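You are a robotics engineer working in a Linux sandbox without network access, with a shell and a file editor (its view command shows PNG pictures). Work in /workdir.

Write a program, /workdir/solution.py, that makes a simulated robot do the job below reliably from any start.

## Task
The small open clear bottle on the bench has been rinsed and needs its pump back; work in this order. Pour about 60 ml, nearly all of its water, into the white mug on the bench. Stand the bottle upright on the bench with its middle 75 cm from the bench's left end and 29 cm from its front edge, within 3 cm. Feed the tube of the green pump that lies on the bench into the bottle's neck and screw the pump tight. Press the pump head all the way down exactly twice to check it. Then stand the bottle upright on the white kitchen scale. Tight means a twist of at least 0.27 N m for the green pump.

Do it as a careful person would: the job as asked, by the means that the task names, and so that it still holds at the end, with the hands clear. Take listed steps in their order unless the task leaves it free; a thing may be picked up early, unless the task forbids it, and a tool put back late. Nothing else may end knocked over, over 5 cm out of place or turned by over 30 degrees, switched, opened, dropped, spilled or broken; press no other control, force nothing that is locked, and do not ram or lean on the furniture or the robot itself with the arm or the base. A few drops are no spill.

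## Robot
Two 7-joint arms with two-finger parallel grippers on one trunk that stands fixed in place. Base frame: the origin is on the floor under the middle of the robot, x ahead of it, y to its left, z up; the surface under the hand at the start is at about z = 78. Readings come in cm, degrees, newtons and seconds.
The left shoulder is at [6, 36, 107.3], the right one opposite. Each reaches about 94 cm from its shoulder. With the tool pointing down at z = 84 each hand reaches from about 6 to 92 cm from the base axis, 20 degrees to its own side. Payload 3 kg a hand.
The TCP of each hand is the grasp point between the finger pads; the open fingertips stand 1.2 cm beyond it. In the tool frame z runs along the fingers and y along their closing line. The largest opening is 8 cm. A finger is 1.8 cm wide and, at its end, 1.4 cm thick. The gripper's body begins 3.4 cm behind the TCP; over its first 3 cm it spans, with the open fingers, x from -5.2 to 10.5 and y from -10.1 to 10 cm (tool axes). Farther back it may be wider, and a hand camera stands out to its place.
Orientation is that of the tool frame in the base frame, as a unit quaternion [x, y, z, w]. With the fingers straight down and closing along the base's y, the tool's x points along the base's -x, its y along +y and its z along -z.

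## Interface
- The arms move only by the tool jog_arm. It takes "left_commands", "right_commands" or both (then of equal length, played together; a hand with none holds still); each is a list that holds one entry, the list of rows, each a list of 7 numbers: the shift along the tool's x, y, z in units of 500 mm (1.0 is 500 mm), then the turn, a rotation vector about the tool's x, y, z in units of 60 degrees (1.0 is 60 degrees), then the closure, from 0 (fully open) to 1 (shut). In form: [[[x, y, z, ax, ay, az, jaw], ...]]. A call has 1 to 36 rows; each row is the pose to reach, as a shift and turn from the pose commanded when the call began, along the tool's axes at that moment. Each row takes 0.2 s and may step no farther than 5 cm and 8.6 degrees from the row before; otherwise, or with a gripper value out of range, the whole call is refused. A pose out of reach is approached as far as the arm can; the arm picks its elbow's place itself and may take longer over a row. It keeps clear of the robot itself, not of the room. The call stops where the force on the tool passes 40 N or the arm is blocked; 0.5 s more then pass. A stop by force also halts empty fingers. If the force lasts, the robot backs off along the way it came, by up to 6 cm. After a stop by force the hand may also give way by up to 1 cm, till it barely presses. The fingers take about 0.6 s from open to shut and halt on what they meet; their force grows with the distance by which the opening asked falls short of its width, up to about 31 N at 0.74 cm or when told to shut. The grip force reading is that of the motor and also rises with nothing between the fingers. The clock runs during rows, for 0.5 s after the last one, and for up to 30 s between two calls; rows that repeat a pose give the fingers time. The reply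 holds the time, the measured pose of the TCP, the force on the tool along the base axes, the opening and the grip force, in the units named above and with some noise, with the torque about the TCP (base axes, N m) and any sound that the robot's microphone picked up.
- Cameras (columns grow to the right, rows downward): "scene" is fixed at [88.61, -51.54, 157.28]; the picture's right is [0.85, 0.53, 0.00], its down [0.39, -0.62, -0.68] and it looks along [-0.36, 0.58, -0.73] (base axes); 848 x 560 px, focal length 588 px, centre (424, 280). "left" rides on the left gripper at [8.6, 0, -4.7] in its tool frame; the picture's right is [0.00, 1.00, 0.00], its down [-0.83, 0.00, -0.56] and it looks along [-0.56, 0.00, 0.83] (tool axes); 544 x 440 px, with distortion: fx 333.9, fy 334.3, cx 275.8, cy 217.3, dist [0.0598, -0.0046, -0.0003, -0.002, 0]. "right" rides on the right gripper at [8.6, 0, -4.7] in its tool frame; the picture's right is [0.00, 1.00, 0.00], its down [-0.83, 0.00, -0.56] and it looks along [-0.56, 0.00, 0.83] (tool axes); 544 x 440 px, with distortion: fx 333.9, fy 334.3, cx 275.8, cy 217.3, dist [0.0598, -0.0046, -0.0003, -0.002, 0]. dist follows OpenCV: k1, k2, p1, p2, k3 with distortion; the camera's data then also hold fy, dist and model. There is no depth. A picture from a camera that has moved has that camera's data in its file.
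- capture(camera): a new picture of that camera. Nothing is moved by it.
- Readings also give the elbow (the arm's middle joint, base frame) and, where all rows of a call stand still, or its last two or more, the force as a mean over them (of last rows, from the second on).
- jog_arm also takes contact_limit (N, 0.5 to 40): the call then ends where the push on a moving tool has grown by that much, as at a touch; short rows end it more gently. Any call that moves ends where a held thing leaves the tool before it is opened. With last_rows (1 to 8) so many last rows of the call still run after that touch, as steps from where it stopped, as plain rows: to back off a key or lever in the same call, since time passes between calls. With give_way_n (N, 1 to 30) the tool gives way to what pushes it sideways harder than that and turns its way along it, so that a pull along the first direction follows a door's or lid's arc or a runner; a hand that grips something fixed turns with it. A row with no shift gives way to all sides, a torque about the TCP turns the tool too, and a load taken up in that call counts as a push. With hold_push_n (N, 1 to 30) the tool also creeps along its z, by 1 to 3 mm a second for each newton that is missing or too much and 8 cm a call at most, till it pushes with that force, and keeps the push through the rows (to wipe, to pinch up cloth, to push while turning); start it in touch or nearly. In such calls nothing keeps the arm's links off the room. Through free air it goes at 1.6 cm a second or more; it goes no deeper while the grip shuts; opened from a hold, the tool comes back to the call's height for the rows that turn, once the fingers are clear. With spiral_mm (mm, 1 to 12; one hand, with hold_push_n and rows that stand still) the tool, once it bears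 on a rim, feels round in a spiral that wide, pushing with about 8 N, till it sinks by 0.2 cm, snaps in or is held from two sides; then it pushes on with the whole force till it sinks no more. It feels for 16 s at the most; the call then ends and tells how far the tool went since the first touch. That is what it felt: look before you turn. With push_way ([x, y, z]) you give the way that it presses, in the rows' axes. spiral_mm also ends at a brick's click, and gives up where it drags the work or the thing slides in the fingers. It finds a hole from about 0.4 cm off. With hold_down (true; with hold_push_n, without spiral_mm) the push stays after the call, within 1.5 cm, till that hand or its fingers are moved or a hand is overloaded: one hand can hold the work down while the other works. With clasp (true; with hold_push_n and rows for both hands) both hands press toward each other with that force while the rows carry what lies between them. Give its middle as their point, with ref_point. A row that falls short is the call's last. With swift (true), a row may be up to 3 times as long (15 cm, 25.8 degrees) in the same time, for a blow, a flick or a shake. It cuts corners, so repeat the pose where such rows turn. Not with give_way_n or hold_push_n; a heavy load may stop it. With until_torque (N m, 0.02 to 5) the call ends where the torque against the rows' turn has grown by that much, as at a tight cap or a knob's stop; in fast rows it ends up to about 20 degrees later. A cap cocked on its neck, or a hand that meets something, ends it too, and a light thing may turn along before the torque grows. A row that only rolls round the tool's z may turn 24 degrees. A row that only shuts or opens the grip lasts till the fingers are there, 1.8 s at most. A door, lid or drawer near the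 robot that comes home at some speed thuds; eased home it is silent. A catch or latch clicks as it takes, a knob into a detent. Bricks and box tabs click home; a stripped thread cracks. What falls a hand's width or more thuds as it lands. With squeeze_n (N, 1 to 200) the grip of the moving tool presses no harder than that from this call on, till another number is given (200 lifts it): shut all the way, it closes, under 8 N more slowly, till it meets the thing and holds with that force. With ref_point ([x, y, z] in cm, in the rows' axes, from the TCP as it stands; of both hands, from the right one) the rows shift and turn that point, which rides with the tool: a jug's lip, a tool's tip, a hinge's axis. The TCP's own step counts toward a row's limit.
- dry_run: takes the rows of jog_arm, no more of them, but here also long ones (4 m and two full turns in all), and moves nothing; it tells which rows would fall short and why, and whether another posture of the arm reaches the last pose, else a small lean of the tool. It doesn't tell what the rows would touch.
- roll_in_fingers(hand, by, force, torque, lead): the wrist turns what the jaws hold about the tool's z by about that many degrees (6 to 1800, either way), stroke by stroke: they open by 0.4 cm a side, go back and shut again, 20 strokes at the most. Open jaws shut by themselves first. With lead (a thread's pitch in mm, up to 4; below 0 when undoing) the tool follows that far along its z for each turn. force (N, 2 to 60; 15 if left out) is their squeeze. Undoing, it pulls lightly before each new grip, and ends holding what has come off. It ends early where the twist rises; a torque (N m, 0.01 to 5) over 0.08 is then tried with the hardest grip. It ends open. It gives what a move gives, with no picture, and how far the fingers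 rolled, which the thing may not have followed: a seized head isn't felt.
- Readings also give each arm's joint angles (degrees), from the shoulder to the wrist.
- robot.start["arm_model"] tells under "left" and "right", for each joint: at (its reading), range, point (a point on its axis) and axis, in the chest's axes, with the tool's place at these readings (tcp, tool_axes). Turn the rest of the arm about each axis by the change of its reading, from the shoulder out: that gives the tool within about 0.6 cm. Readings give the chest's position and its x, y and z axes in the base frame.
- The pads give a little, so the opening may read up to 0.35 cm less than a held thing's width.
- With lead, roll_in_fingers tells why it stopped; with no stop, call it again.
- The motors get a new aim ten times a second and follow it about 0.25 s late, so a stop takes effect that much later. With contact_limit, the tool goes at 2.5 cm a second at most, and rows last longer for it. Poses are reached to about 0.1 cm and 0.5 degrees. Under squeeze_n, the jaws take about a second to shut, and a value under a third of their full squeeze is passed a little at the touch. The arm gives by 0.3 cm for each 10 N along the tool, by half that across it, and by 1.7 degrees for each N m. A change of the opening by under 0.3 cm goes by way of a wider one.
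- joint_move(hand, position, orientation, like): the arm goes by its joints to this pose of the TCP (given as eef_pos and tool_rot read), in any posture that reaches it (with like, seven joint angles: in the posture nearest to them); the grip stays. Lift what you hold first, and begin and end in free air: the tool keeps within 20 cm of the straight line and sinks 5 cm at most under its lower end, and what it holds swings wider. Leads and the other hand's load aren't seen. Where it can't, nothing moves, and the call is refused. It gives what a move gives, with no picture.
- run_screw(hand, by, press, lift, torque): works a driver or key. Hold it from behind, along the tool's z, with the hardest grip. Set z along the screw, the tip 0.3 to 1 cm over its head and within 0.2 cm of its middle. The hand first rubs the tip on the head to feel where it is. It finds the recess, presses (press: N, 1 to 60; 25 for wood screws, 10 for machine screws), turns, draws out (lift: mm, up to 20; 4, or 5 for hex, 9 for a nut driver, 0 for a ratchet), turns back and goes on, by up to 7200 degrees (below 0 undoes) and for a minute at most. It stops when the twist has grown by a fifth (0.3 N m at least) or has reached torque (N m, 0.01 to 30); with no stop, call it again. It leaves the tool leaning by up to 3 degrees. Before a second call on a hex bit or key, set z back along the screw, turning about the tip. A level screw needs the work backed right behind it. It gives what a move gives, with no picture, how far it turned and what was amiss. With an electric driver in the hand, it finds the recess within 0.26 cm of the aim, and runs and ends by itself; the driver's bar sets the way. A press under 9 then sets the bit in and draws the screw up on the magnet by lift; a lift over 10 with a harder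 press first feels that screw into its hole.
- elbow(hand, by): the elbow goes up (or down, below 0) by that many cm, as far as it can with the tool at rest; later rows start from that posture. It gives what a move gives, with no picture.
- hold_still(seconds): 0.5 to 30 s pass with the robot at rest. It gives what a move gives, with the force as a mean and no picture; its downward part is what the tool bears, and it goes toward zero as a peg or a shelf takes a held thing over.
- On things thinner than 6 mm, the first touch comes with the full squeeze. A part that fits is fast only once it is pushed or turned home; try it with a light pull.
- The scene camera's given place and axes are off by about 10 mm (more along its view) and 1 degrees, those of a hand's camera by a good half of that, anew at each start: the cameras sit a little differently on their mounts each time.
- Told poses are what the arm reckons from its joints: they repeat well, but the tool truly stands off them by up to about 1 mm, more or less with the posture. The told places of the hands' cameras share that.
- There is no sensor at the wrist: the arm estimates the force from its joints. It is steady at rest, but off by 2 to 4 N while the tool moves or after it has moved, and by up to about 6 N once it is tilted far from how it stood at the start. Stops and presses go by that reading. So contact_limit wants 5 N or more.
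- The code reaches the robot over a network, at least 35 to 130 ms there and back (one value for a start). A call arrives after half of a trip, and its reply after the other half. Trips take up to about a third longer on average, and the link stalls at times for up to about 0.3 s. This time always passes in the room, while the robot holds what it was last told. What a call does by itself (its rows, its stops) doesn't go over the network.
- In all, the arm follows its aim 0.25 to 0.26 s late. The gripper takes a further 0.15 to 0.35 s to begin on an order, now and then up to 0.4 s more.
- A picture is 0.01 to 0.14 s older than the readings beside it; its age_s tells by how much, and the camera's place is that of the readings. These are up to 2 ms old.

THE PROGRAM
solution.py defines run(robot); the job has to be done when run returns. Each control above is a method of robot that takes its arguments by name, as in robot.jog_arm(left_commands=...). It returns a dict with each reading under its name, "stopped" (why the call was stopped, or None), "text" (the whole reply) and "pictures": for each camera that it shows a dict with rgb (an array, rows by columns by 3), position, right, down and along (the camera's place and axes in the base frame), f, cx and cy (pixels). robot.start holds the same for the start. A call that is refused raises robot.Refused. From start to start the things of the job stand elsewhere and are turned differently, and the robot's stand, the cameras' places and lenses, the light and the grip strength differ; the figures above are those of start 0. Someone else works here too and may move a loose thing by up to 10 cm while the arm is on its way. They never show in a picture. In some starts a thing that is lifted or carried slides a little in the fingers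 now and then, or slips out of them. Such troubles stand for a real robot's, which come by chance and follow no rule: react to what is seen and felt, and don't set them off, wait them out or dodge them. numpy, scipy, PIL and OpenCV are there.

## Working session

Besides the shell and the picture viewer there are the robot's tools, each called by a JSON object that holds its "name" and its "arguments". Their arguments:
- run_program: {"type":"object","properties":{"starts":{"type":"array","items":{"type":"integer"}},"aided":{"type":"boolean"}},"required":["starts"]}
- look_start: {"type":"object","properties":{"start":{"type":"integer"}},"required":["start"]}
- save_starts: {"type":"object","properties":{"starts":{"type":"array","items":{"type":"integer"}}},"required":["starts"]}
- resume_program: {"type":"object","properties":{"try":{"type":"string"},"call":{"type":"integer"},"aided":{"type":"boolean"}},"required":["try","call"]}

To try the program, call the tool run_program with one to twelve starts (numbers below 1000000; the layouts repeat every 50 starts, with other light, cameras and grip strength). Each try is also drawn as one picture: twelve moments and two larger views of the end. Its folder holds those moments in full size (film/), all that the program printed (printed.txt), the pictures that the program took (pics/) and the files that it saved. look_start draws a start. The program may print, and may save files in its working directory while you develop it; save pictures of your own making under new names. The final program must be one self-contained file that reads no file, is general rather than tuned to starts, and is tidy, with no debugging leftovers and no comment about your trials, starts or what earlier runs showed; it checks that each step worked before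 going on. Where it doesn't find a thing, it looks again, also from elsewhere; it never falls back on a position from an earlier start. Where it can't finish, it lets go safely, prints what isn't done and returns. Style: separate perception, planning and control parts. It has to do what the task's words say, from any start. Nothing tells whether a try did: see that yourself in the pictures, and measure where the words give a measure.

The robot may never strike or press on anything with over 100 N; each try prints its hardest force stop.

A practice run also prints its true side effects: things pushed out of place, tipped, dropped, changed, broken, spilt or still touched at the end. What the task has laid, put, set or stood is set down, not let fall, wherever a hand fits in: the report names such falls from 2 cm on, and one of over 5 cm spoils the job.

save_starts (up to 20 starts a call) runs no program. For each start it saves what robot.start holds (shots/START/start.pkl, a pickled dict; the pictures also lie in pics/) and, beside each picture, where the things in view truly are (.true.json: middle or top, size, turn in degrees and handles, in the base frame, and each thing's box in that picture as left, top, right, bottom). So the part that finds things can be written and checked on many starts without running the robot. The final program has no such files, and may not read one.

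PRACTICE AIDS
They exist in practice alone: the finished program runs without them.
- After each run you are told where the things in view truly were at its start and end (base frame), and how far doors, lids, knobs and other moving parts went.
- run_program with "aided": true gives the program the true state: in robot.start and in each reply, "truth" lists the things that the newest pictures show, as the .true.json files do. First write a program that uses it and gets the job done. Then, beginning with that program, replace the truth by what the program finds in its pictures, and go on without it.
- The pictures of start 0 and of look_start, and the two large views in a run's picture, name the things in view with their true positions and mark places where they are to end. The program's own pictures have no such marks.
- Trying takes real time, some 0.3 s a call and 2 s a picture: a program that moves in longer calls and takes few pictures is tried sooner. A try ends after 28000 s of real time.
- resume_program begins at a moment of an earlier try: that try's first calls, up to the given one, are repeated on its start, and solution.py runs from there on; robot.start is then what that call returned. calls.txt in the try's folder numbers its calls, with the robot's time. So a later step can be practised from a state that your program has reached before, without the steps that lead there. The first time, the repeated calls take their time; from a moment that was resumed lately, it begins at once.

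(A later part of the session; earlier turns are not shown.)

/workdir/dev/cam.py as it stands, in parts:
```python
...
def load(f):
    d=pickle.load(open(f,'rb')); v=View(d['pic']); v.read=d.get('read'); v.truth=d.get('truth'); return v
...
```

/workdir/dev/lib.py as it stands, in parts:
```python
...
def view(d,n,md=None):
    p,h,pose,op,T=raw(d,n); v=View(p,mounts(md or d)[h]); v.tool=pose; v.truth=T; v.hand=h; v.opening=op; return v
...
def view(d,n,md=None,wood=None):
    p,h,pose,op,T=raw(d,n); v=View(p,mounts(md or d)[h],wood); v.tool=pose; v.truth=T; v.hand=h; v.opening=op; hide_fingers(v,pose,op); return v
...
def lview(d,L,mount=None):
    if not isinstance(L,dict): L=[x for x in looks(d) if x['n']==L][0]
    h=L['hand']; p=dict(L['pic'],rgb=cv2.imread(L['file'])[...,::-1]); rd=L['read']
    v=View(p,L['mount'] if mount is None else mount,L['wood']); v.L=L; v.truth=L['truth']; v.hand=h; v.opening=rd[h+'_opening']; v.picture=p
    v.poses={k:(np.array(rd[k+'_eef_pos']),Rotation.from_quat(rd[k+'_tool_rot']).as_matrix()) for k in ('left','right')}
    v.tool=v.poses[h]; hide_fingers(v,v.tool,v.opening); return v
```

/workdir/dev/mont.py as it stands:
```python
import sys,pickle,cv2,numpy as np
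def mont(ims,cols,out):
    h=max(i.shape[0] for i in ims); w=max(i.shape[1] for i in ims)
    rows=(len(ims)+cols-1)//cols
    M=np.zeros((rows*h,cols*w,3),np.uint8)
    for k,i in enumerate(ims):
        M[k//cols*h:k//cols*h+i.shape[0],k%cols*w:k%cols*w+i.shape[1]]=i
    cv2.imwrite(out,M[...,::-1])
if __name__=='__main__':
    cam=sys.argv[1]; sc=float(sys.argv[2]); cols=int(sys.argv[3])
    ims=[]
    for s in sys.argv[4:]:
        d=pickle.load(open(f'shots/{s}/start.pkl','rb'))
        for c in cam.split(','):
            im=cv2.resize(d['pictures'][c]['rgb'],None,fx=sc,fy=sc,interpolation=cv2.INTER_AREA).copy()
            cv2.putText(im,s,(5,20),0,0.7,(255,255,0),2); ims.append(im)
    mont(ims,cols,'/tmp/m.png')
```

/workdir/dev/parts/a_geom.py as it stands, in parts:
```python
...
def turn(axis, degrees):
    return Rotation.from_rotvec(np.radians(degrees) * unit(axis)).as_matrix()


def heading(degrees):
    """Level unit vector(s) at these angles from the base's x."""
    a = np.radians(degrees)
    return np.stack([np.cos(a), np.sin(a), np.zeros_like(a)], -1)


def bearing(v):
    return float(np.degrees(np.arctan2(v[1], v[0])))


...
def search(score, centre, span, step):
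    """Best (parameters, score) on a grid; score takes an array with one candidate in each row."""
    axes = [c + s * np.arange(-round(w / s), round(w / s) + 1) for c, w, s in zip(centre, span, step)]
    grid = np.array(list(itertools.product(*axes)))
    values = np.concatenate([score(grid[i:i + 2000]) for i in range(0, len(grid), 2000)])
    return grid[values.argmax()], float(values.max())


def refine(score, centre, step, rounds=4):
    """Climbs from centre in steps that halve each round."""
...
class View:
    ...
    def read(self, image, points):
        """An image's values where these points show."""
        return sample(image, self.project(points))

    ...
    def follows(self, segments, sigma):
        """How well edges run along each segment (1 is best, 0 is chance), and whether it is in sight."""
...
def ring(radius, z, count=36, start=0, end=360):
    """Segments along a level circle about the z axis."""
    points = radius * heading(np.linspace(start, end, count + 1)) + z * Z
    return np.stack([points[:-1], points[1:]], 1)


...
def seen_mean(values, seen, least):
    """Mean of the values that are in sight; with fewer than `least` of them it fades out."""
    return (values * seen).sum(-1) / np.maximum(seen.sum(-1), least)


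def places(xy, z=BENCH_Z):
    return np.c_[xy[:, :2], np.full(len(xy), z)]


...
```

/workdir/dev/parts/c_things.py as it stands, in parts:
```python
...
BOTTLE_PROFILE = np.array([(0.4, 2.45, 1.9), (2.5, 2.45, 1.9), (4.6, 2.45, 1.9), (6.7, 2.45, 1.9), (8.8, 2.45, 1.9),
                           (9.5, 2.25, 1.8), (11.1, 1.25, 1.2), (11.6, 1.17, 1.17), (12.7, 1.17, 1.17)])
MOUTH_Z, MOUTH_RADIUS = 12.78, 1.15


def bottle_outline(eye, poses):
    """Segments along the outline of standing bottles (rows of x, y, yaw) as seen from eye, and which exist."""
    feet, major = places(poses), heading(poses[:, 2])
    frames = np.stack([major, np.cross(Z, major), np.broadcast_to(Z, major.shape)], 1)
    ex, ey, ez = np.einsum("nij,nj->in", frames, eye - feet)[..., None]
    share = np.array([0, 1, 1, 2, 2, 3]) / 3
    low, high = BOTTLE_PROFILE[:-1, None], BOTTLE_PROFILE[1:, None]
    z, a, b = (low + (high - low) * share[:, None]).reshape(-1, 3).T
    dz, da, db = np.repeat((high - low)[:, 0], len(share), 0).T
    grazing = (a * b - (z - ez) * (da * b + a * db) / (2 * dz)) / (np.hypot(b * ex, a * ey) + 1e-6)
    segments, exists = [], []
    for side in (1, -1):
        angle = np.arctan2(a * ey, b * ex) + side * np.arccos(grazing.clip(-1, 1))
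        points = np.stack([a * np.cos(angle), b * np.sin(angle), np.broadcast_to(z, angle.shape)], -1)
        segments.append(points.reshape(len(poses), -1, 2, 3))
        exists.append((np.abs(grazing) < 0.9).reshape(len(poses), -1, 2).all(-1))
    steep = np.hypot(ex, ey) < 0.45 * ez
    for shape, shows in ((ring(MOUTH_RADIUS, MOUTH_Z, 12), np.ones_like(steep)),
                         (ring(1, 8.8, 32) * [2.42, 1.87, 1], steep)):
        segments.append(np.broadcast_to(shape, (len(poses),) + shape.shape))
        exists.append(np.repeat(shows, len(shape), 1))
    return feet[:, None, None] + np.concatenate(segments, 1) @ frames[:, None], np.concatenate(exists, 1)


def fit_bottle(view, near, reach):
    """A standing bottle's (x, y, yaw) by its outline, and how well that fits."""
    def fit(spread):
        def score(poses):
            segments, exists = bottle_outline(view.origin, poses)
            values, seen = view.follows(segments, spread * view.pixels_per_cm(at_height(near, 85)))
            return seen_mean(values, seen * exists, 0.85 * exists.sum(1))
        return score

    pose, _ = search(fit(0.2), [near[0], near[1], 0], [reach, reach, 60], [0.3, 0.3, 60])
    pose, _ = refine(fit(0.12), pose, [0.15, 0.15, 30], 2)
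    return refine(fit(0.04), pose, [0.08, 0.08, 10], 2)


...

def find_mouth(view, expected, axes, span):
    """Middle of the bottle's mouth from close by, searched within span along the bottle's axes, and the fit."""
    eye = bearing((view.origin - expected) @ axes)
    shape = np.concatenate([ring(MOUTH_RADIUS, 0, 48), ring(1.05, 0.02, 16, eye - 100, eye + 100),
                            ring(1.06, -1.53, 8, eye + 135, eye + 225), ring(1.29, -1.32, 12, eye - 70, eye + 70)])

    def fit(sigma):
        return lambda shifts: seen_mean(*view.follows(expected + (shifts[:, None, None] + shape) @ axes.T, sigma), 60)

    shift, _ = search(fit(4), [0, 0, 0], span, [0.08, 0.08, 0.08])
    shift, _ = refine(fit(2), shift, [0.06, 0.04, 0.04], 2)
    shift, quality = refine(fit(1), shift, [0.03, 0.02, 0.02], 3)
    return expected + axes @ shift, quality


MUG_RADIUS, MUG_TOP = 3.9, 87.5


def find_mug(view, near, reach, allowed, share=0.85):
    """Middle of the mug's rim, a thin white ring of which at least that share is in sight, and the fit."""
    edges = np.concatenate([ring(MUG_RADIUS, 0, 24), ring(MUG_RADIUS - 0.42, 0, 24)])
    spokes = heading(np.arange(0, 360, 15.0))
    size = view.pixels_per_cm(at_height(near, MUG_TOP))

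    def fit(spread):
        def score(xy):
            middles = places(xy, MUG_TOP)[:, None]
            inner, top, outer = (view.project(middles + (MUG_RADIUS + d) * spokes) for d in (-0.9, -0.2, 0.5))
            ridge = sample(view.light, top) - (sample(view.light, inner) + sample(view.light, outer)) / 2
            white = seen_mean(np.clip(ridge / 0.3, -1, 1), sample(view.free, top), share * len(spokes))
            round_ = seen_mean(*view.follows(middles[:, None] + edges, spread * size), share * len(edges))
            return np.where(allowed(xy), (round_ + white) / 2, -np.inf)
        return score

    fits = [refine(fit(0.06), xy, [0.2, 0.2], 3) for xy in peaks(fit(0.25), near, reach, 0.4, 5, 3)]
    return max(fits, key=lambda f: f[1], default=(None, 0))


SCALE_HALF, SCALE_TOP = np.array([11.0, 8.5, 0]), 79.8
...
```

View /tmp/m.png

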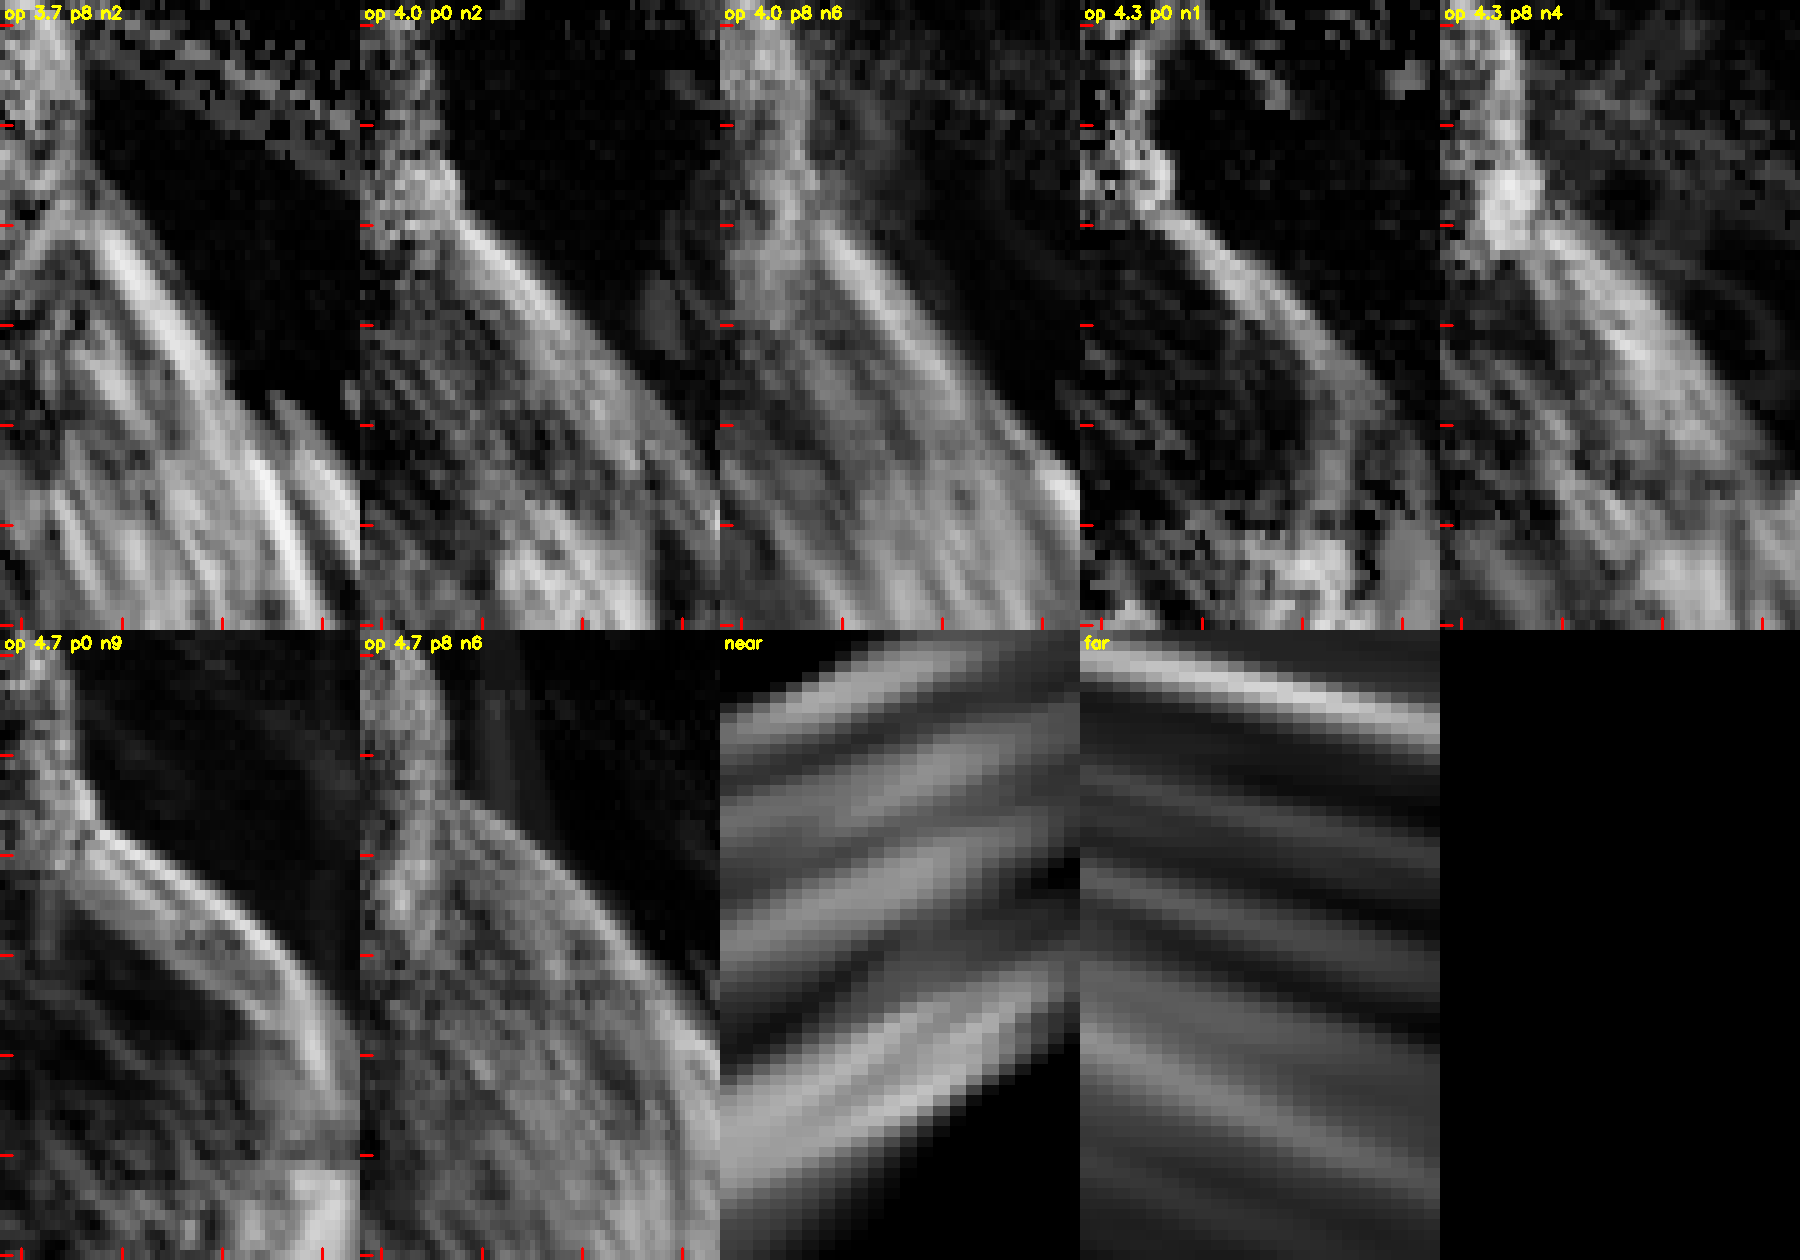

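```bash
cd /workdir && python - <<'E'
def between(p,a,b,new):
    s=open(p).read(); i=s.index(a); j=s.index(b,i); open(p,'w').write(s[:i]+new+s[j:])
C='dev/parts/c_things.py'
between(C,"def bottle_outline","def fit_bottle",'''def silhouette(eyes, profile, pieces):
    """Segments along the sides of an oval body (rows of z and half axes) as seen from each eye, and which exist."""
    ex, ey, ez = eyes.T[..., None]
    share = np.repeat(np.linspace(0, 1, pieces + 1), 2)[1:-1]
    low, high = profile[:-1, None], profile[1:, None]
    z, a, b = (low + (high - low) * share[:, None]).reshape(-1, 3).T
    dz, da, db = np.repeat((high - low)[:, 0], len(share), 0).T
    grazing = (a * b - (z - ez) * (da * b + a * db) / (2 * dz)) / (np.hypot(b * ex, a * ey) + 1e-6)
    angle = np.arctan2(a * ey, b * ex) + np.array([1, -1])[:, None, None] * np.arccos(grazing.clip(-1, 1))
    points = np.stack([a * np.cos(angle), b * np.sin(angle), np.broadcast_to(z, angle.shape)], -1)
    exists = (np.abs(grazing) < 0.9).reshape(len(eyes), -1, 2).all(-1)
    return np.hstack(points).reshape(len(eyes), -1, 2, 3), np.hstack([exists, exists])


def yawed(degrees):
    """For each angle, the axes (as rows) of a thing that is turned so far about the upright."""
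    x = heading(degrees)
    return np.stack([x, np.cross(Z, x), np.broadcast_to(Z, x.shape)], 1)


def bottle_outline(eye, poses):
    """Segments along the outline of standing bottles (rows of x, y, yaw) as seen from eye, and which exist."""
    feet, frames = places(poses), yawed(poses[:, 2])
    eyes = np.einsum("nij,nj->ni", frames, eye - feet)
    segments, exists = ([part] for part in silhouette(eyes, BOTTLE_PROFILE, 3))
    steep = np.hypot(eyes[:, :1], eyes[:, 1:2]) < 0.45 * eyes[:, 2:]
    for shape, shows in ((ring(MOUTH_RADIUS, MOUTH_Z, 12), np.ones_like(steep)),
                         (ring(1, 8.8, 32) * [2.42, 1.87, 1], steep)):
        segments.append(np.broadcast_to(shape, (len(poses),) + shape.shape))
        exists.append(np.repeat(shows, len(shape), 1))
    return feet[:, None, None] + np.concatenate(segments, 1) @ frames[:, None], np.concatenate(exists, 1)


''')
between(C,"def find_mouth","MUG_RADIUS, MUG_TOP",'''def find_mouth(view, expected, axes, span):
    """The bottle's mouth from close by: its middle, the bottle's lean about y of its expected axes, and the fit.

    span bounds the search: three shifts along these axes, and the lean.
    """
    eye = (view.origin - expected) @ axes
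    near = bearing(eye)
    neck = np.concatenate([ring(MUG_RIM, 0, 48), ring(1.05, 0, 16, near - 100, near + 100),
                           ring(1.06, -1.53, 6, near + 135, near + 225), ring(1.28, -1.32, 12, near - 70, near + 70),
                           ring(1.18, -1.6, 12, near - 70, near + 70),
                           silhouette(eye[None], np.array([(-1.2, 1.2, 1.2), (-0.15, 1.2, 1.2)]), 8)[0][0]])
    frames = yawed(np.arange(0, 180, 15.0))
    shoulders, exist = silhouette(frames @ eye, BOTTLE_PROFILE[3:7] - (MOUTH_Z, 0, 0), 4)
    shoulders = shoulders @ frames[:, None]

    def edges(shape, moves, sigma):
        leans = Rotation.from_rotvec(np.radians(moves[:, 3:]) * Y).as_matrix()
        points = moves[:, None, :3] + shape.reshape(-1, 3) @ leans.transpose(0, 2, 1)
        return view.follows((expected + points @ axes.T).reshape(len(moves), *shape.shape), sigma)

    def fit(sigma, whole):
        def score(moves):
            value = seen_mean(*edges(neck, moves, sigma), 80)
            if whole:
                values, seen = edges(shoulders, moves, sigma + 1)
                value = 0.7 * value + 0.3 * seen_mean(values, seen * exist, 14).max(1)
            return value - 0.03 * np.linalg.norm(moves[:, :3], axis=1) - 0.003 * np.abs(moves[:, 3])
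        return score

    step = np.array([0.1, 0.08, 0.08, 4]) * (np.array(span) > 0)
    starts = [search(fit(4, False), [0, 0, height, 0], [*span[:2], span[2] / 5, span[3]], step + 1e-9)[0]
              for height in np.linspace(-0.8, 0.8, 5) * span[2]]
    move, _ = max((refine(fit(2, True), start, step / 2, 1) for start in starts), key=lambda found: found[1])
    move, quality = refine(fit(1, True), move, step / 4, 2)
    return (expected + axes @ move[:3], move[3]), quality


'''.replace("MUG_RIM","MOUTH_RADIUS"))
E
cat > /tmp/a.py <<'E'
exec(open('/workdir/dev/lib.py').read())
items=pickle.load(open('/tmp/items.pk','rb'))
for d,L,f in items:
    T=L['truth']['clear bottle']; v=lview(d,L); tcp,A=v.tool; up=f[1][1]
    held=v.opening<6; t=time.time()
    exp=tcp+(up@[.3,0,6.3 if 'pour' in L['where'] or L['hand']=='right' else 6.55])
    (m,lean),q=find_mouth(v,exp,up,[.9,.16,1.2,12] if held else [.9,.9,.4,0]); t=time.time()-t
    ax=up@turn(Y,lean)@Z; err=m-6.39*ax-T['centre']
    print(d[-2:],L['n'],L['hand'][0],v.opening,'lean %.1f'%lean,'tilt %.1f'%np.degrees(np.arccos(ax[2])),T['tilt'],'err',err,'old',(f[2][0]-m).round(2),'%.2f %.2f'%(q,f[2][1]),'%.1fs'%t)
E
python /tmp/a.py
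```

```text
50 19 r 7.99 lean 0.0 tilt 0.3 0 err [ 0.04  0.08 -0.03] old [ 0.12 -0.19 -0.1 ] 0.44 0.47 0.5s
50 23 r 4.65 lean -2.0 tilt 1.9 0 err [ 0.39 -0.22 -0.14] old [-0.18  0.14  0.13] 0.38 0.49 1.1s
50 26 r 4.65 lean 0.0 tilt 0.3 0 err [ 0.02 -0.01 -0.03] old [-0.03 -0.    0.02] 0.37 0.48 1.1s
50 30 r 4.65 lean -2.0 tilt 23.7 25 err [ 0.32 -0.22 -0.21] old [-0.01  0.03  0.04] 0.37 0.42 1.1s
50 33 r 4.65 lean 1.0 tilt 50.4 50 err [-0.13 -0.06  0.05] old [ 0.11 -0.1  -0.14] 0.33 0.39 1.1s
50 39 r 4.65 lean -3.5 tilt 23.1 25 err [ 0.61 -0.42 -0.27] old [-0.07  0.12  0.12] 0.37 0.40 0.9s
50 43 r 4.65 lean -3.0 tilt 2.9 1 err [ 0.51 -0.39 -0.2 ] old [-0.17  0.18  0.16] 0.35 0.45 1.0s
50 46 r 4.65 lean -2.0 tilt 1.9 1 err [ 0.45 -0.27 -0.18] old [-0.22  0.18  0.2 ] 0.35 0.46 1.0s
50 77 l 7.99 lean 0.0 tilt 0.0 0 err [-0.04  0.    0.  ] old [ 0.03 -0.09 -0.02] 0.45 0.42 0.4s
50 80 l 4.16 lean -2.5 tilt 2.5 0 err [ 0.14 -0.34 -0.04] old [-0.04  0.01  0.05] 0.42 0.39 1.1s
51 18 l 8.02 lean 0.0 tilt 0.2 0 err [ 0.07 -0.05 -0.04] old [-0.02 -0.03  0.01] 0.66 0.71 0.5s
51 21 l 4.26 lean -0.5 tilt 0.7 0 err [ 0.14 -0.06 -0.04] old [-0.   -0.01  0.  ] 0.64 0.68 1.1s
51 24 l 4.26 lean 1.0 tilt 0.9 0 err [ 0.   -0.06 -0.07] old [ 0.02  0.01 -0.02] 0.60 0.65 1.2s
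51 28 l 4.26 lean 0.0 tilt 25.0 25 err [ 0.16  0.01 -0.07] old [ 0.03  0.05 -0.03] 0.44 0.46 1.3s
51 31 l 4.26 lean 0.0 tilt 49.8 50 err [ 0.19 -0.06 -0.17] old [-0.01  0.    0.01] 0.49 0.51 1.3s
51 37 l 4.22 lean 0.0 tilt 25.1 25 err [ 0.17 -0.05 -0.17] old [ 0.    0.02 -0.02] 0.44 0.45 1.2s
51 41 l 4.22 lean -0.5 tilt 0.5 1 err [ 0.17 -0.01 -0.13] old [-0.02  0.01  0.  ] 0.50 0.50 1.1s
51 44 l 4.22 lean 0.0 tilt 0.1 1 err [ 0.1  -0.01 -0.07] old [ 0.06  0.05 -0.04] 0.51 0.50 1.2s
51 76 l 8.02 lean 0.0 tilt 0.1 0 err [ 0.01 -0.13  0.05] old [-0.04  0.06  0.02] 0.44 0.45 0.4s
51 80 l 4.18 lean 0.0 tilt 0.0 0 err [ 0.03 -0.13  0.04] old [-0.02  0.03  0.01] 0.43 0.44 1.2s
55 18 l 8.0 lean 0.0 tilt 0.2 0 err [ 0.01 -0.04 -0.  ] old [ 0.   -0.01 -0.01] 0.55 0.63 0.5s
55 21 l 4.08 lean -1.5 tilt 1.4 0 err [ 0.26  0.12 -0.09] old [-0.14 -0.08  0.1 ] 0.49 0.65 1.1s
55 24 l 4.08 lean -2.0 tilt 1.9 0 err [ 0.32  0.17 -0.12] old [-0.15 -0.07  0.09] 0.47 0.57 1.2s
55 28 l 4.08 lean -2.0 tilt 23.8 25 err [ 0.19 -0.01 -0.07] old [ 0.06  0.01 -0.11] 0.40 0.48 1.1s
55 31 l 4.06 lean 0.0 tilt 50.0 50 err [-0.01  0.03 -0.25] old [-0.04 -0.07  0.05] 0.42 0.50 1.3s
55 37 l 4.04 lean 0.0 tilt 24.9 25 err [ 0.04  0.01 -0.06] old [ 0.02  0.01 -0.08] 0.39 0.46 1.2s
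55 41 l 4.04 lean 0.5 tilt 0.6 0 err [ 0.   -0.03 -0.02] old [-0.07 -0.01  0.05] 0.43 0.53 1.1s
55 44 l 4.04 lean -1.0 tilt 1.0 0 err [ 0.11 -0.07 -0.06] old [ 0.08  0.12 -0.06] 0.47 0.53 1.1s
55 77 l 8.0 lean 0.0 tilt 0.1 0 err [-0.09 -0.05  0.01] old [-0.04  0.01  0.  ] 0.39 0.34 0.5s
55 81 l 4.14 lean 1.5 tilt 1.3 0 err [-0.22  0.09  0.05] old [ 0.11 -0.19 -0.06] 0.38 0.35 1.1s
56 19 r 8.01 lean 0.0 tilt 0.1 0 err [-0.03  0.05 -0.04] old [ 0.22 -0.05 -0.18] 0.46 0.55 0.5s
56 23 r 4.75 lean -0.5 tilt 0.4 0 err [ 0.09  0.08 -0.05] old [-0.01  0.    0.01] 0.41 0.61 1.1s
56 26 r 4.75 lean -0.5 tilt 0.4 0 err [ 0.08  0.07 -0.09] old [-0.01 -0.01  0.02] 0.40 0.58 1.1s
56 30 r 4.71 lean 0.0 tilt 24.7 27 err [ 0.45 -0.06 -0.26] old [-0.01  0.01  0.01] 0.30 0.40 1.1s
56 33 r 4.71 lean 3.5 tilt 51.9 52 err [-0.04  0.02 -0.1 ] old [ 0.1  -0.19 -0.12] 0.31 0.37 1.1s
56 39 r 4.64 lean 4.0 tilt 27.6 30 err [ 0.53 -0.13 -0.35] old [-0.11 -0.17 -0.08] 0.27 0.32 1.2s
56 43 r 4.64 lean 6.5 tilt 6.9 8 err [ 0.24 -0.09 -0.18] old [-0.19  0.13  0.  ] 0.29 0.37 1.2s
56 46 r 4.64 lean 5.0 tilt 4.9 8 err [ 0.44 -0.16 -0.21] old [-0.02  0.04 -0.07] 0.32 0.35 1.2s
56 62 l 8.01 lean 0.0 tilt 0.2 0 err [ 0.01 -0.02  0.04] old [ 0.   -0.02 -0.02] 0.47 0.41 0.5s
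56 66 l 4.64 lean -0.0 tilt 0.2 0 err [-0.02  0.03  0.02] old [ 0.02 -0.04 -0.02] 0.51 0.45 1.1s
56 69 l 4.64 lean 0.0 tilt 0.1 0 err [-0.02 -0.04 -0.03] old [ 0.01 -0.02 -0.03] 0.52 0.47 1.1s
56 73 l 4.64 lean -0.0 tilt 0.3 0 err [-0.09 -0.04 -0.  ] old [ 0.07 -1.02  1.12] 0.49 0.39 1.2s
56 76 l 4.64 lean -0.0 tilt 0.0 0 err [-0.03  0.03  0.01] old [ 1.09 -2.42  0.93] 0.49 0.51 1.1s
56 100 l 8.01 lean 0.0 tilt 0.3 0 err [-0.05  0.06  0.03] old [ 0.01 -0.04 -0.02] 0.47 0.41 0.6s
56 104 l 4.64 lean -0.5 tilt 0.4 0 err [-0.02 -0.01  0.01] old [-0.01 -0.01 -0.01] 0.51 0.45 1.2s
56 107 l 4.64 lean -1.0 tilt 1.3 0 err [ 0.01 -0.02 -0.04] old [-0.02 -0.   -0.  ] 0.52 0.47 1.1s
73 18 l 8.0 lean 0.0 tilt 0.3 0 err [-0.02  0.06  0.04] old [ 0.02  0.01 -0.03] 0.49 0.67 0.5s
73 22 l 3.84 lean 0.5 tilt 0.8 0 err [-0.1  -0.03  0.04] old [ 0.01 -0.   -0.02] 0.48 0.66 1.1s
73 25 l 3.84 lean 1.0 tilt 1.3 0 err [-0.06 -0.07  0.02] old [-0.01 -0.01 -0.  ] 0.53 0.66 1.2s
73 29 l 3.84 lean 1.0 tilt 25.6 25 err [-0.11  0.08  0.01] old [-0.01 -0.01 -0.  ] 0.38 0.49 1.2s
73 32 l 3.84 lean 0.0 tilt 50.0 50 err [ 0.04  0.05 -0.02] old [ 0.01  0.01 -0.02] 0.40 0.56 1.2s
73 38 l 3.81 lean 0.5 tilt 25.1 25 err [-0.11  0.07  0.03] old [-0.02 -0.03  0.03] 0.39 0.51 1.1s
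73 42 l 3.81 lean 0.0 tilt 0.0 0 err [-0.07 -0.01  0.02] old [-0.01  0.    0.  ] 0.43 0.56 1.1s
73 45 l 3.81 lean 0.0 tilt 0.0 0 err [0.01 0.04 0.  ] old [ 0.01 -0.   -0.03] 0.41 0.53 1.1s
73 77 l 7.99 lean 0.0 tilt 0.0 0 err [0.02 0.09 0.03] old [ 0.01 -0.02 -0.01] 0.42 0.43 0.6s
73 81 l 4.68 lean -0.0 tilt 0.0 0 err [0.04 0.03 0.01] old [ 0.01 -0.01  0.  ] 0.42 0.41 1.2s
73 133 l 7.97 lean 0.0 tilt 0.0 0 err [0.13 0.04 0.04] old [-0.02  0.01 -0.01] 0.41 0.40 0.5s
73 137 l 4.67 lean -0.0 tilt 0.0 0 err [0.08 0.07 0.02] old [ 0.01 -0.01 -0.  ] 0.43 0.42 1.2s
73 187 l 7.97 lean 0.0 tilt 0.0 0 err [0.08 0.05 0.03] old [ 0.   -0.02 -0.01] 0.42 0.40 0.5s
73 190 l 4.67 lean -0.0 tilt 0.0 0 err [0.12 0.04 0.02] old [ 0.   -0.01 -0.01] 0.43 0.43 1.1s
```

```bash
cd /workdir && ls dev dev/parts && wc -l dev/parts/* dev/*.py && cat dev/doc.txt && cat dev/parts/a_geom.py
```

```text
dev:
across.py
base.py
build.py
cam.py
doc.txt
e1.py
e2.py
e3.py
e4.py
e5.py
e6.py
e7.py
fake.py
kin.py
lg.sh
lib.py
mont.py
parts
pourk.py
pourk2.py
pourk3.py
pourk4.py
show.py
summ.py
wrap.py

dev/parts:
a_geom.py
b_mount.py
c_things.py
d_plan.py
e_control.py
   213 dev/parts/a_geom.py
    38 dev/parts/b_mount.py
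   355 dev/parts/c_things.py
   222 dev/parts/d_plan.py
   573 dev/parts/e_control.py
    12 dev/across.py
    60 dev/base.py
    11 dev/build.py
    27 dev/cam.py
    18 dev/e1.py
    37 dev/e2.py
    30 dev/e3.py
    27 dev/e4.py
    21 dev/e5.py
    32 dev/e6.py
    32 dev/e7.py
    46 dev/fake.py
    51 dev/kin.py
    55 dev/lib.py
    17 dev/mont.py
    30 dev/pourk.py
    16 dev/pourk2.py
    23 dev/pourk3.py
    29 dev/pourk4.py
    10 dev/show.py
    15 dev/summ.py
    82 dev/wrap.py
  2082 total
"""Empties the clear bottle into the mug, screws its pump back on, tests the pump and stands the bottle on the scale.

Lengths are in cm and angles in degrees, in the base frame. A pose is (place of the TCP, matrix of the tool's axes).
"""
import itertools
from collections import namedtuple

import cv2
import numpy as np
from scipy.ndimage import binary_fill_holes
from scipy.optimize import minimize
from scipy.spatial.transform import Rotation

X, Y, Z = np.eye(3)
BENCH_Z = 78.0


def unit(v):
    v = np.asarray(v, float)
    return v / np.linalg.norm(v, axis=-1, keepdims=True)


def turn(axis, degrees):
    return Rotation.from_rotvec(np.radians(degrees) * unit(axis)).as_matrix()


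def heading(degrees):
    """Level unit vector(s) at these angles from the base's x."""
    a = np.radians(degrees)
    return np.stack([np.cos(a), np.sin(a), np.zeros_like(a)], -1)


def bearing(v):
    return float(np.degrees(np.arctan2(v[1], v[0])))


def wrap(degrees):
    return (degrees + 180) % 360 - 180


def at_height(place, z):
    return np.array([place[0], place[1], z], float)


def apart(a, b):
    """Distance of two places, seen from above."""
    return float(np.hypot(a[0] - b[0], a[1] - b[1]))


def hand_frame(yaw, pitch):
    """Tool axes with the fingers toward yaw, pitched down, and the camera on top."""
    z = np.cos(np.radians(pitch)) * heading(yaw) - np.sin(np.radians(pitch)) * Z
    x = np.sin(np.radians(pitch)) * heading(yaw) + np.cos(np.radians(pitch)) * Z
    return np.column_stack([x, np.cross(z, x), z])


def sample(image, uv):
    """Bilinear samples of an image at pixel places; zero outside of it."""
    flat = np.nan_to_num(uv.reshape(-1, 2), nan=-9.0).clip(-9, 9999).astype(np.float32)
    count = len(flat)
    flat = np.pad(flat, ((0, -count % 1024), (0, 0))).reshape(-1, 1024, 2)
    values = cv2.remap(image, flat, None, cv2.INTER_LINEAR)
    return values.reshape((-1,) + image.shape[2:])[:count].reshape(uv.shape[:-1] + image.shape[2:])


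def blur(image, sigma):
    return cv2.GaussianBlur(image.astype(np.float32), (0, 0), sigma)


def search(score, centre, span, step):
    """Best (parameters, score) on a grid; score takes an array with one candidate in each row."""
    axes = [c + s * np.arange(-round(w / s), round(w / s) + 1) for c, w, s in zip(centre, span, step)]
    grid = np.array(list(itertools.product(*axes)))
    values = np.concatenate([score(grid[i:i + 2000]) for i in range(0, len(grid), 2000)])
    return grid[values.argmax()], float(values.max())


def refine(score, centre, step, rounds=4):
    """Climbs from centre in steps that halve each round."""
    best, step = np.array(centre, float), np.array(step, float)
    offsets = np.array(list(itertools.product((0, -1, 1), repeat=len(best))))
    for _ in range(rounds):
        for _ in range(6):
            values = score(best + offsets * step)
            best = best + offsets[values.argmax()] * step
            if values.argmax() == 0:
                break
        step = step / 2
    return best, float(values.max())


class View:
    """A picture and the camera model that maps the base frame into it."""

    def __init__(self, picture, mount=(0, 0, 0, 0), wood=None):
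        axes = unit([picture["right"], picture["down"], picture["along"]])
        self.origin = np.array(picture["position"], float) + np.array(mount[:3]) @ axes
        self.axes = turn(Z, mount[3]).T @ axes
        self.focal = np.array([picture["f"], picture.get("fy", picture["f"])], float)
        self.centre = np.array([picture["cx"], picture["cy"]], float)
        self.distortion = np.array(picture.get("dist", np.zeros(5)), float)
        self.rgb = np.asarray(picture["rgb"], np.float32)
        self.light = np.log(self.rgb.mean(2) + 6)
        red, green, blue = np.moveaxis(np.log(blur(self.rgb, 0.8) + 6), -1, 0)
        self.warmth = red - blue
        self.green = green - np.maximum(red, blue)
        self.wood, self.wood_light = wood or self.bench_colour()
        self.neutral = np.clip((self.wood - self.warmth) / 0.16 - 0.2, 0, 1) * (self.green < 0.2)
        self.free = np.ones(self.light.shape, np.float32)
        self._cache = {}

    def bench_colour(self):
        """Warmth (red over blue) and brightness of the bench's wood under this camera's colour cast."""
        uv = self.project(box(np.arange(44.0, 90), np.arange(-40.0, 40), (BENCH_Z,)))
        inside = sample(np.ones_like(self.light), uv) > 0.99
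        if inside.sum() < 50:
            return float(np.median(self.warmth)), float(np.median(self.light))
        light, warmth = sample(self.light, uv)[inside], sample(self.warmth, uv)[inside]
        return float(np.percentile(warmth[light > np.percentile(light, 30)], 60)), float(np.percentile(light, 60))

    def pixels(self, local):
        """Pixel places of points given in the camera's axes."""
        depth = np.maximum(local[..., 2], 1e-3)
        x, y = (local[..., 0] / depth).clip(-2, 2), (local[..., 1] / depth).clip(-2, 2)
        k1, k2, p1, p2, k3 = self.distortion
        r = x * x + y * y
        gain = 1 + r * (k1 + r * (k2 + r * k3))
        u = x * gain + 2 * p1 * x * y + p2 * (r + 2 * x * x)
        v = y * gain + 2 * p2 * x * y + p1 * (r + 2 * y * y)
        return np.stack([u, v], -1) * self.focal + self.centre

    def project(self, points):
        return self.pixels((points - self.origin) @ self.axes.T)

    def on_level(self, uv, z):
        """Where the rays through these pixels meet the level plane at height z."""
        matrix = np.array([[self.focal[0], 0, self.centre[0]], [0, self.focal[1], self.centre[1]], [0, 0, 1]])
        flat = cv2.undistortPoints(np.asarray(uv, float).reshape(-1, 1, 2), matrix, self.distortion).reshape(-1, 2)
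        rays = np.c_[flat, np.ones(len(flat))] @ self.axes
        return self.origin + rays * ((z - self.origin[2]) / rays[:, 2:])

    def hide(self, solid):
        """Marks what lies behind a convex solid (its corners, base frame) as unseen."""
        corners = np.round(self.project(solid)).astype(np.int32)
        cv2.fillConvexPoly(self.free, cv2.convexHull(corners), 0)

    def read(self, image, points):
        """An image's values where these points show."""
        return sample(image, self.project(points))

    def pixels_per_cm(self, point):
        return self.focal[0] / np.linalg.norm(point - self.origin)

    def slope(self, sigma):
        """Gradient of the log brightness, in steps per blur width."""
        if ("slope", sigma) not in self._cache:
            smooth = blur(self.light, sigma)
            self._cache["slope", sigma] = np.dstack(np.gradient(smooth)[::-1]) * np.float32(2.5 * sigma)
        return self._cache["slope", sigma]

    def lines(self, sigma):
        """Direction (as a doubled angle) and clearness of edges of either sign, spread by sigma."""
        sigma = max(round(sigma * 2) / 2, 0.5)
        if ("lines", sigma) not in self._cache:
            gx, gy = np.moveaxis(self.slope(1.0), -1, 0)
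            tensor = blur(np.dstack([gx * gx - gy * gy, 2 * gx * gy, gx * gx + gy * gy]), 0.8)
            grain = 6 * np.percentile(tensor[..., 2], 40) + 0.002
            self._cache["lines", sigma] = blur(tensor[..., :2] / (tensor[..., 2:] + grain), sigma)
        return self._cache["lines", sigma]

    def follows(self, segments, sigma):
        """How well edges run along each segment (1 is best, 0 is chance), and whether it is in sight."""
        uv = self.project(segments)
        middle, normal = across(uv[..., 0, :], uv[..., 1, :])
        nx, ny = normal[..., 0], normal[..., 1]
        field = sample(self.lines(sigma), middle)
        return field[..., 0] * (nx * nx - ny * ny) + field[..., 1] * 2 * nx * ny, sample(self.free, middle)


def across(uv_a, uv_b):
    """Middles and unit normals of short picture segments."""
    along = uv_b - uv_a
    along = along / (np.linalg.norm(along, axis=-1, keepdims=True) + 1e-9)
    return (uv_a + uv_b) / 2, np.stack([along[..., 1], -along[..., 0]], -1)


def ring(radius, z, count=36, start=0, end=360):
    """Segments along a level circle about the z axis."""
    points = radius * heading(np.linspace(start, end, count + 1)) + z * Z
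    return np.stack([points[:-1], points[1:]], 1)


def box(xs, ys, zs):
    return np.array(list(itertools.product(xs, ys, zs)), float)


def seen_mean(values, seen, least):
    """Mean of the values that are in sight; with fewer than `least` of them it fades out."""
    return (values * seen).sum(-1) / np.maximum(seen.sum(-1), least)


def places(xy, z=BENCH_Z):
    return np.c_[xy[:, :2], np.full(len(xy), z)]


def peaks(score, centre, reach, step, count, gap):
    """The best few (x, y) of a score, at least gap apart, in a square about centre."""
    offsets = np.arange(-reach, reach + step / 2, step)
    grid = np.array(centre[:2]) + np.array(list(itertools.product(offsets, offsets)))
    values = np.concatenate([score(grid[i:i + 2000]) for i in range(0, len(grid), 2000)])
    found = []
    for _ in range(count):
        if values.max() == -np.inf:
            break
        found.append(grid[values.argmax()])
        values[np.linalg.norm(grid - found[-1], axis=1) < gap] = -np.inf
    return found
```

```bash
cd /workdir && cat dev/parts/b_mount.py
```

```text
def pad_outline(opening):
    """Segments (tool axes) along the finger pads' outline as the hand camera sees it, dark side in."""
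    half, side, tip, round_, back = opening / 2, 0.86, 1.2, 0.46, -0.53
    corner = [(round_ * (1 - np.sin(a)) - side, half, tip - round_ * (1 - np.cos(a)))
              for a in np.radians([0, 20, 40, 60, 80])]
    lines = [[(0.665, half + d, 1.117) for d in np.linspace(0.8, 0.1, 8)],
             corner + [(-side, half, 0.62)],
             [(-side, half, back + d) for d in np.linspace(0.6, 0.1, 4)],
             [(-side, half + d, back) for d in np.linspace(0.1, 0.7, 4)]]
    segments = np.array([pair for line in lines for pair in zip(line[:-1], line[1:])])
    return np.concatenate([segments, segments[:, ::-1] * [1, -1, 1]])


def find_mount(shots):
    """Shift (camera axes) and roll of a hand camera on its mount, from (picture, tool pose, opening) shots."""
    seen = []
    for picture, (tcp, axes), opening in shots:
        view = View(picture)
        seen.append((view, (tcp + pad_outline(opening) @ axes.T - view.origin) @ view.axes.T))

    def fit(sigma):
        def score(mounts):
            cos, sin = (f(np.radians(mounts[:, 3]))[:, None, None] for f in (np.cos, np.sin))
            total = 0
            for view, pads in seen:
                x, y, z = np.moveaxis(pads - mounts[:, None, None, :3], -1, 0)
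                uv = view.pixels(np.stack([cos * x + sin * y, cos * y - sin * x, z], -1))
                middle, normal = across(uv[:, :, 0], uv[:, :, 1])
                step = -(sample(view.slope(sigma), middle) * normal).sum(-1)
                total = total + (step / (np.abs(step) + 1)).mean(1)
            return total / len(seen)
        return score

    mount, _ = search(fit(4), [0, 0, 0, 0], [1.4, 1.4, 2.4, 0], [0.14, 0.14, 0.3, 1])
    mount, _ = refine(fit(2.5), mount, [0.08, 0.08, 0.12, 0.5], 2)
    return refine(fit(1.2), mount, [0.03, 0.03, 0.05, 0.3], 3)
```

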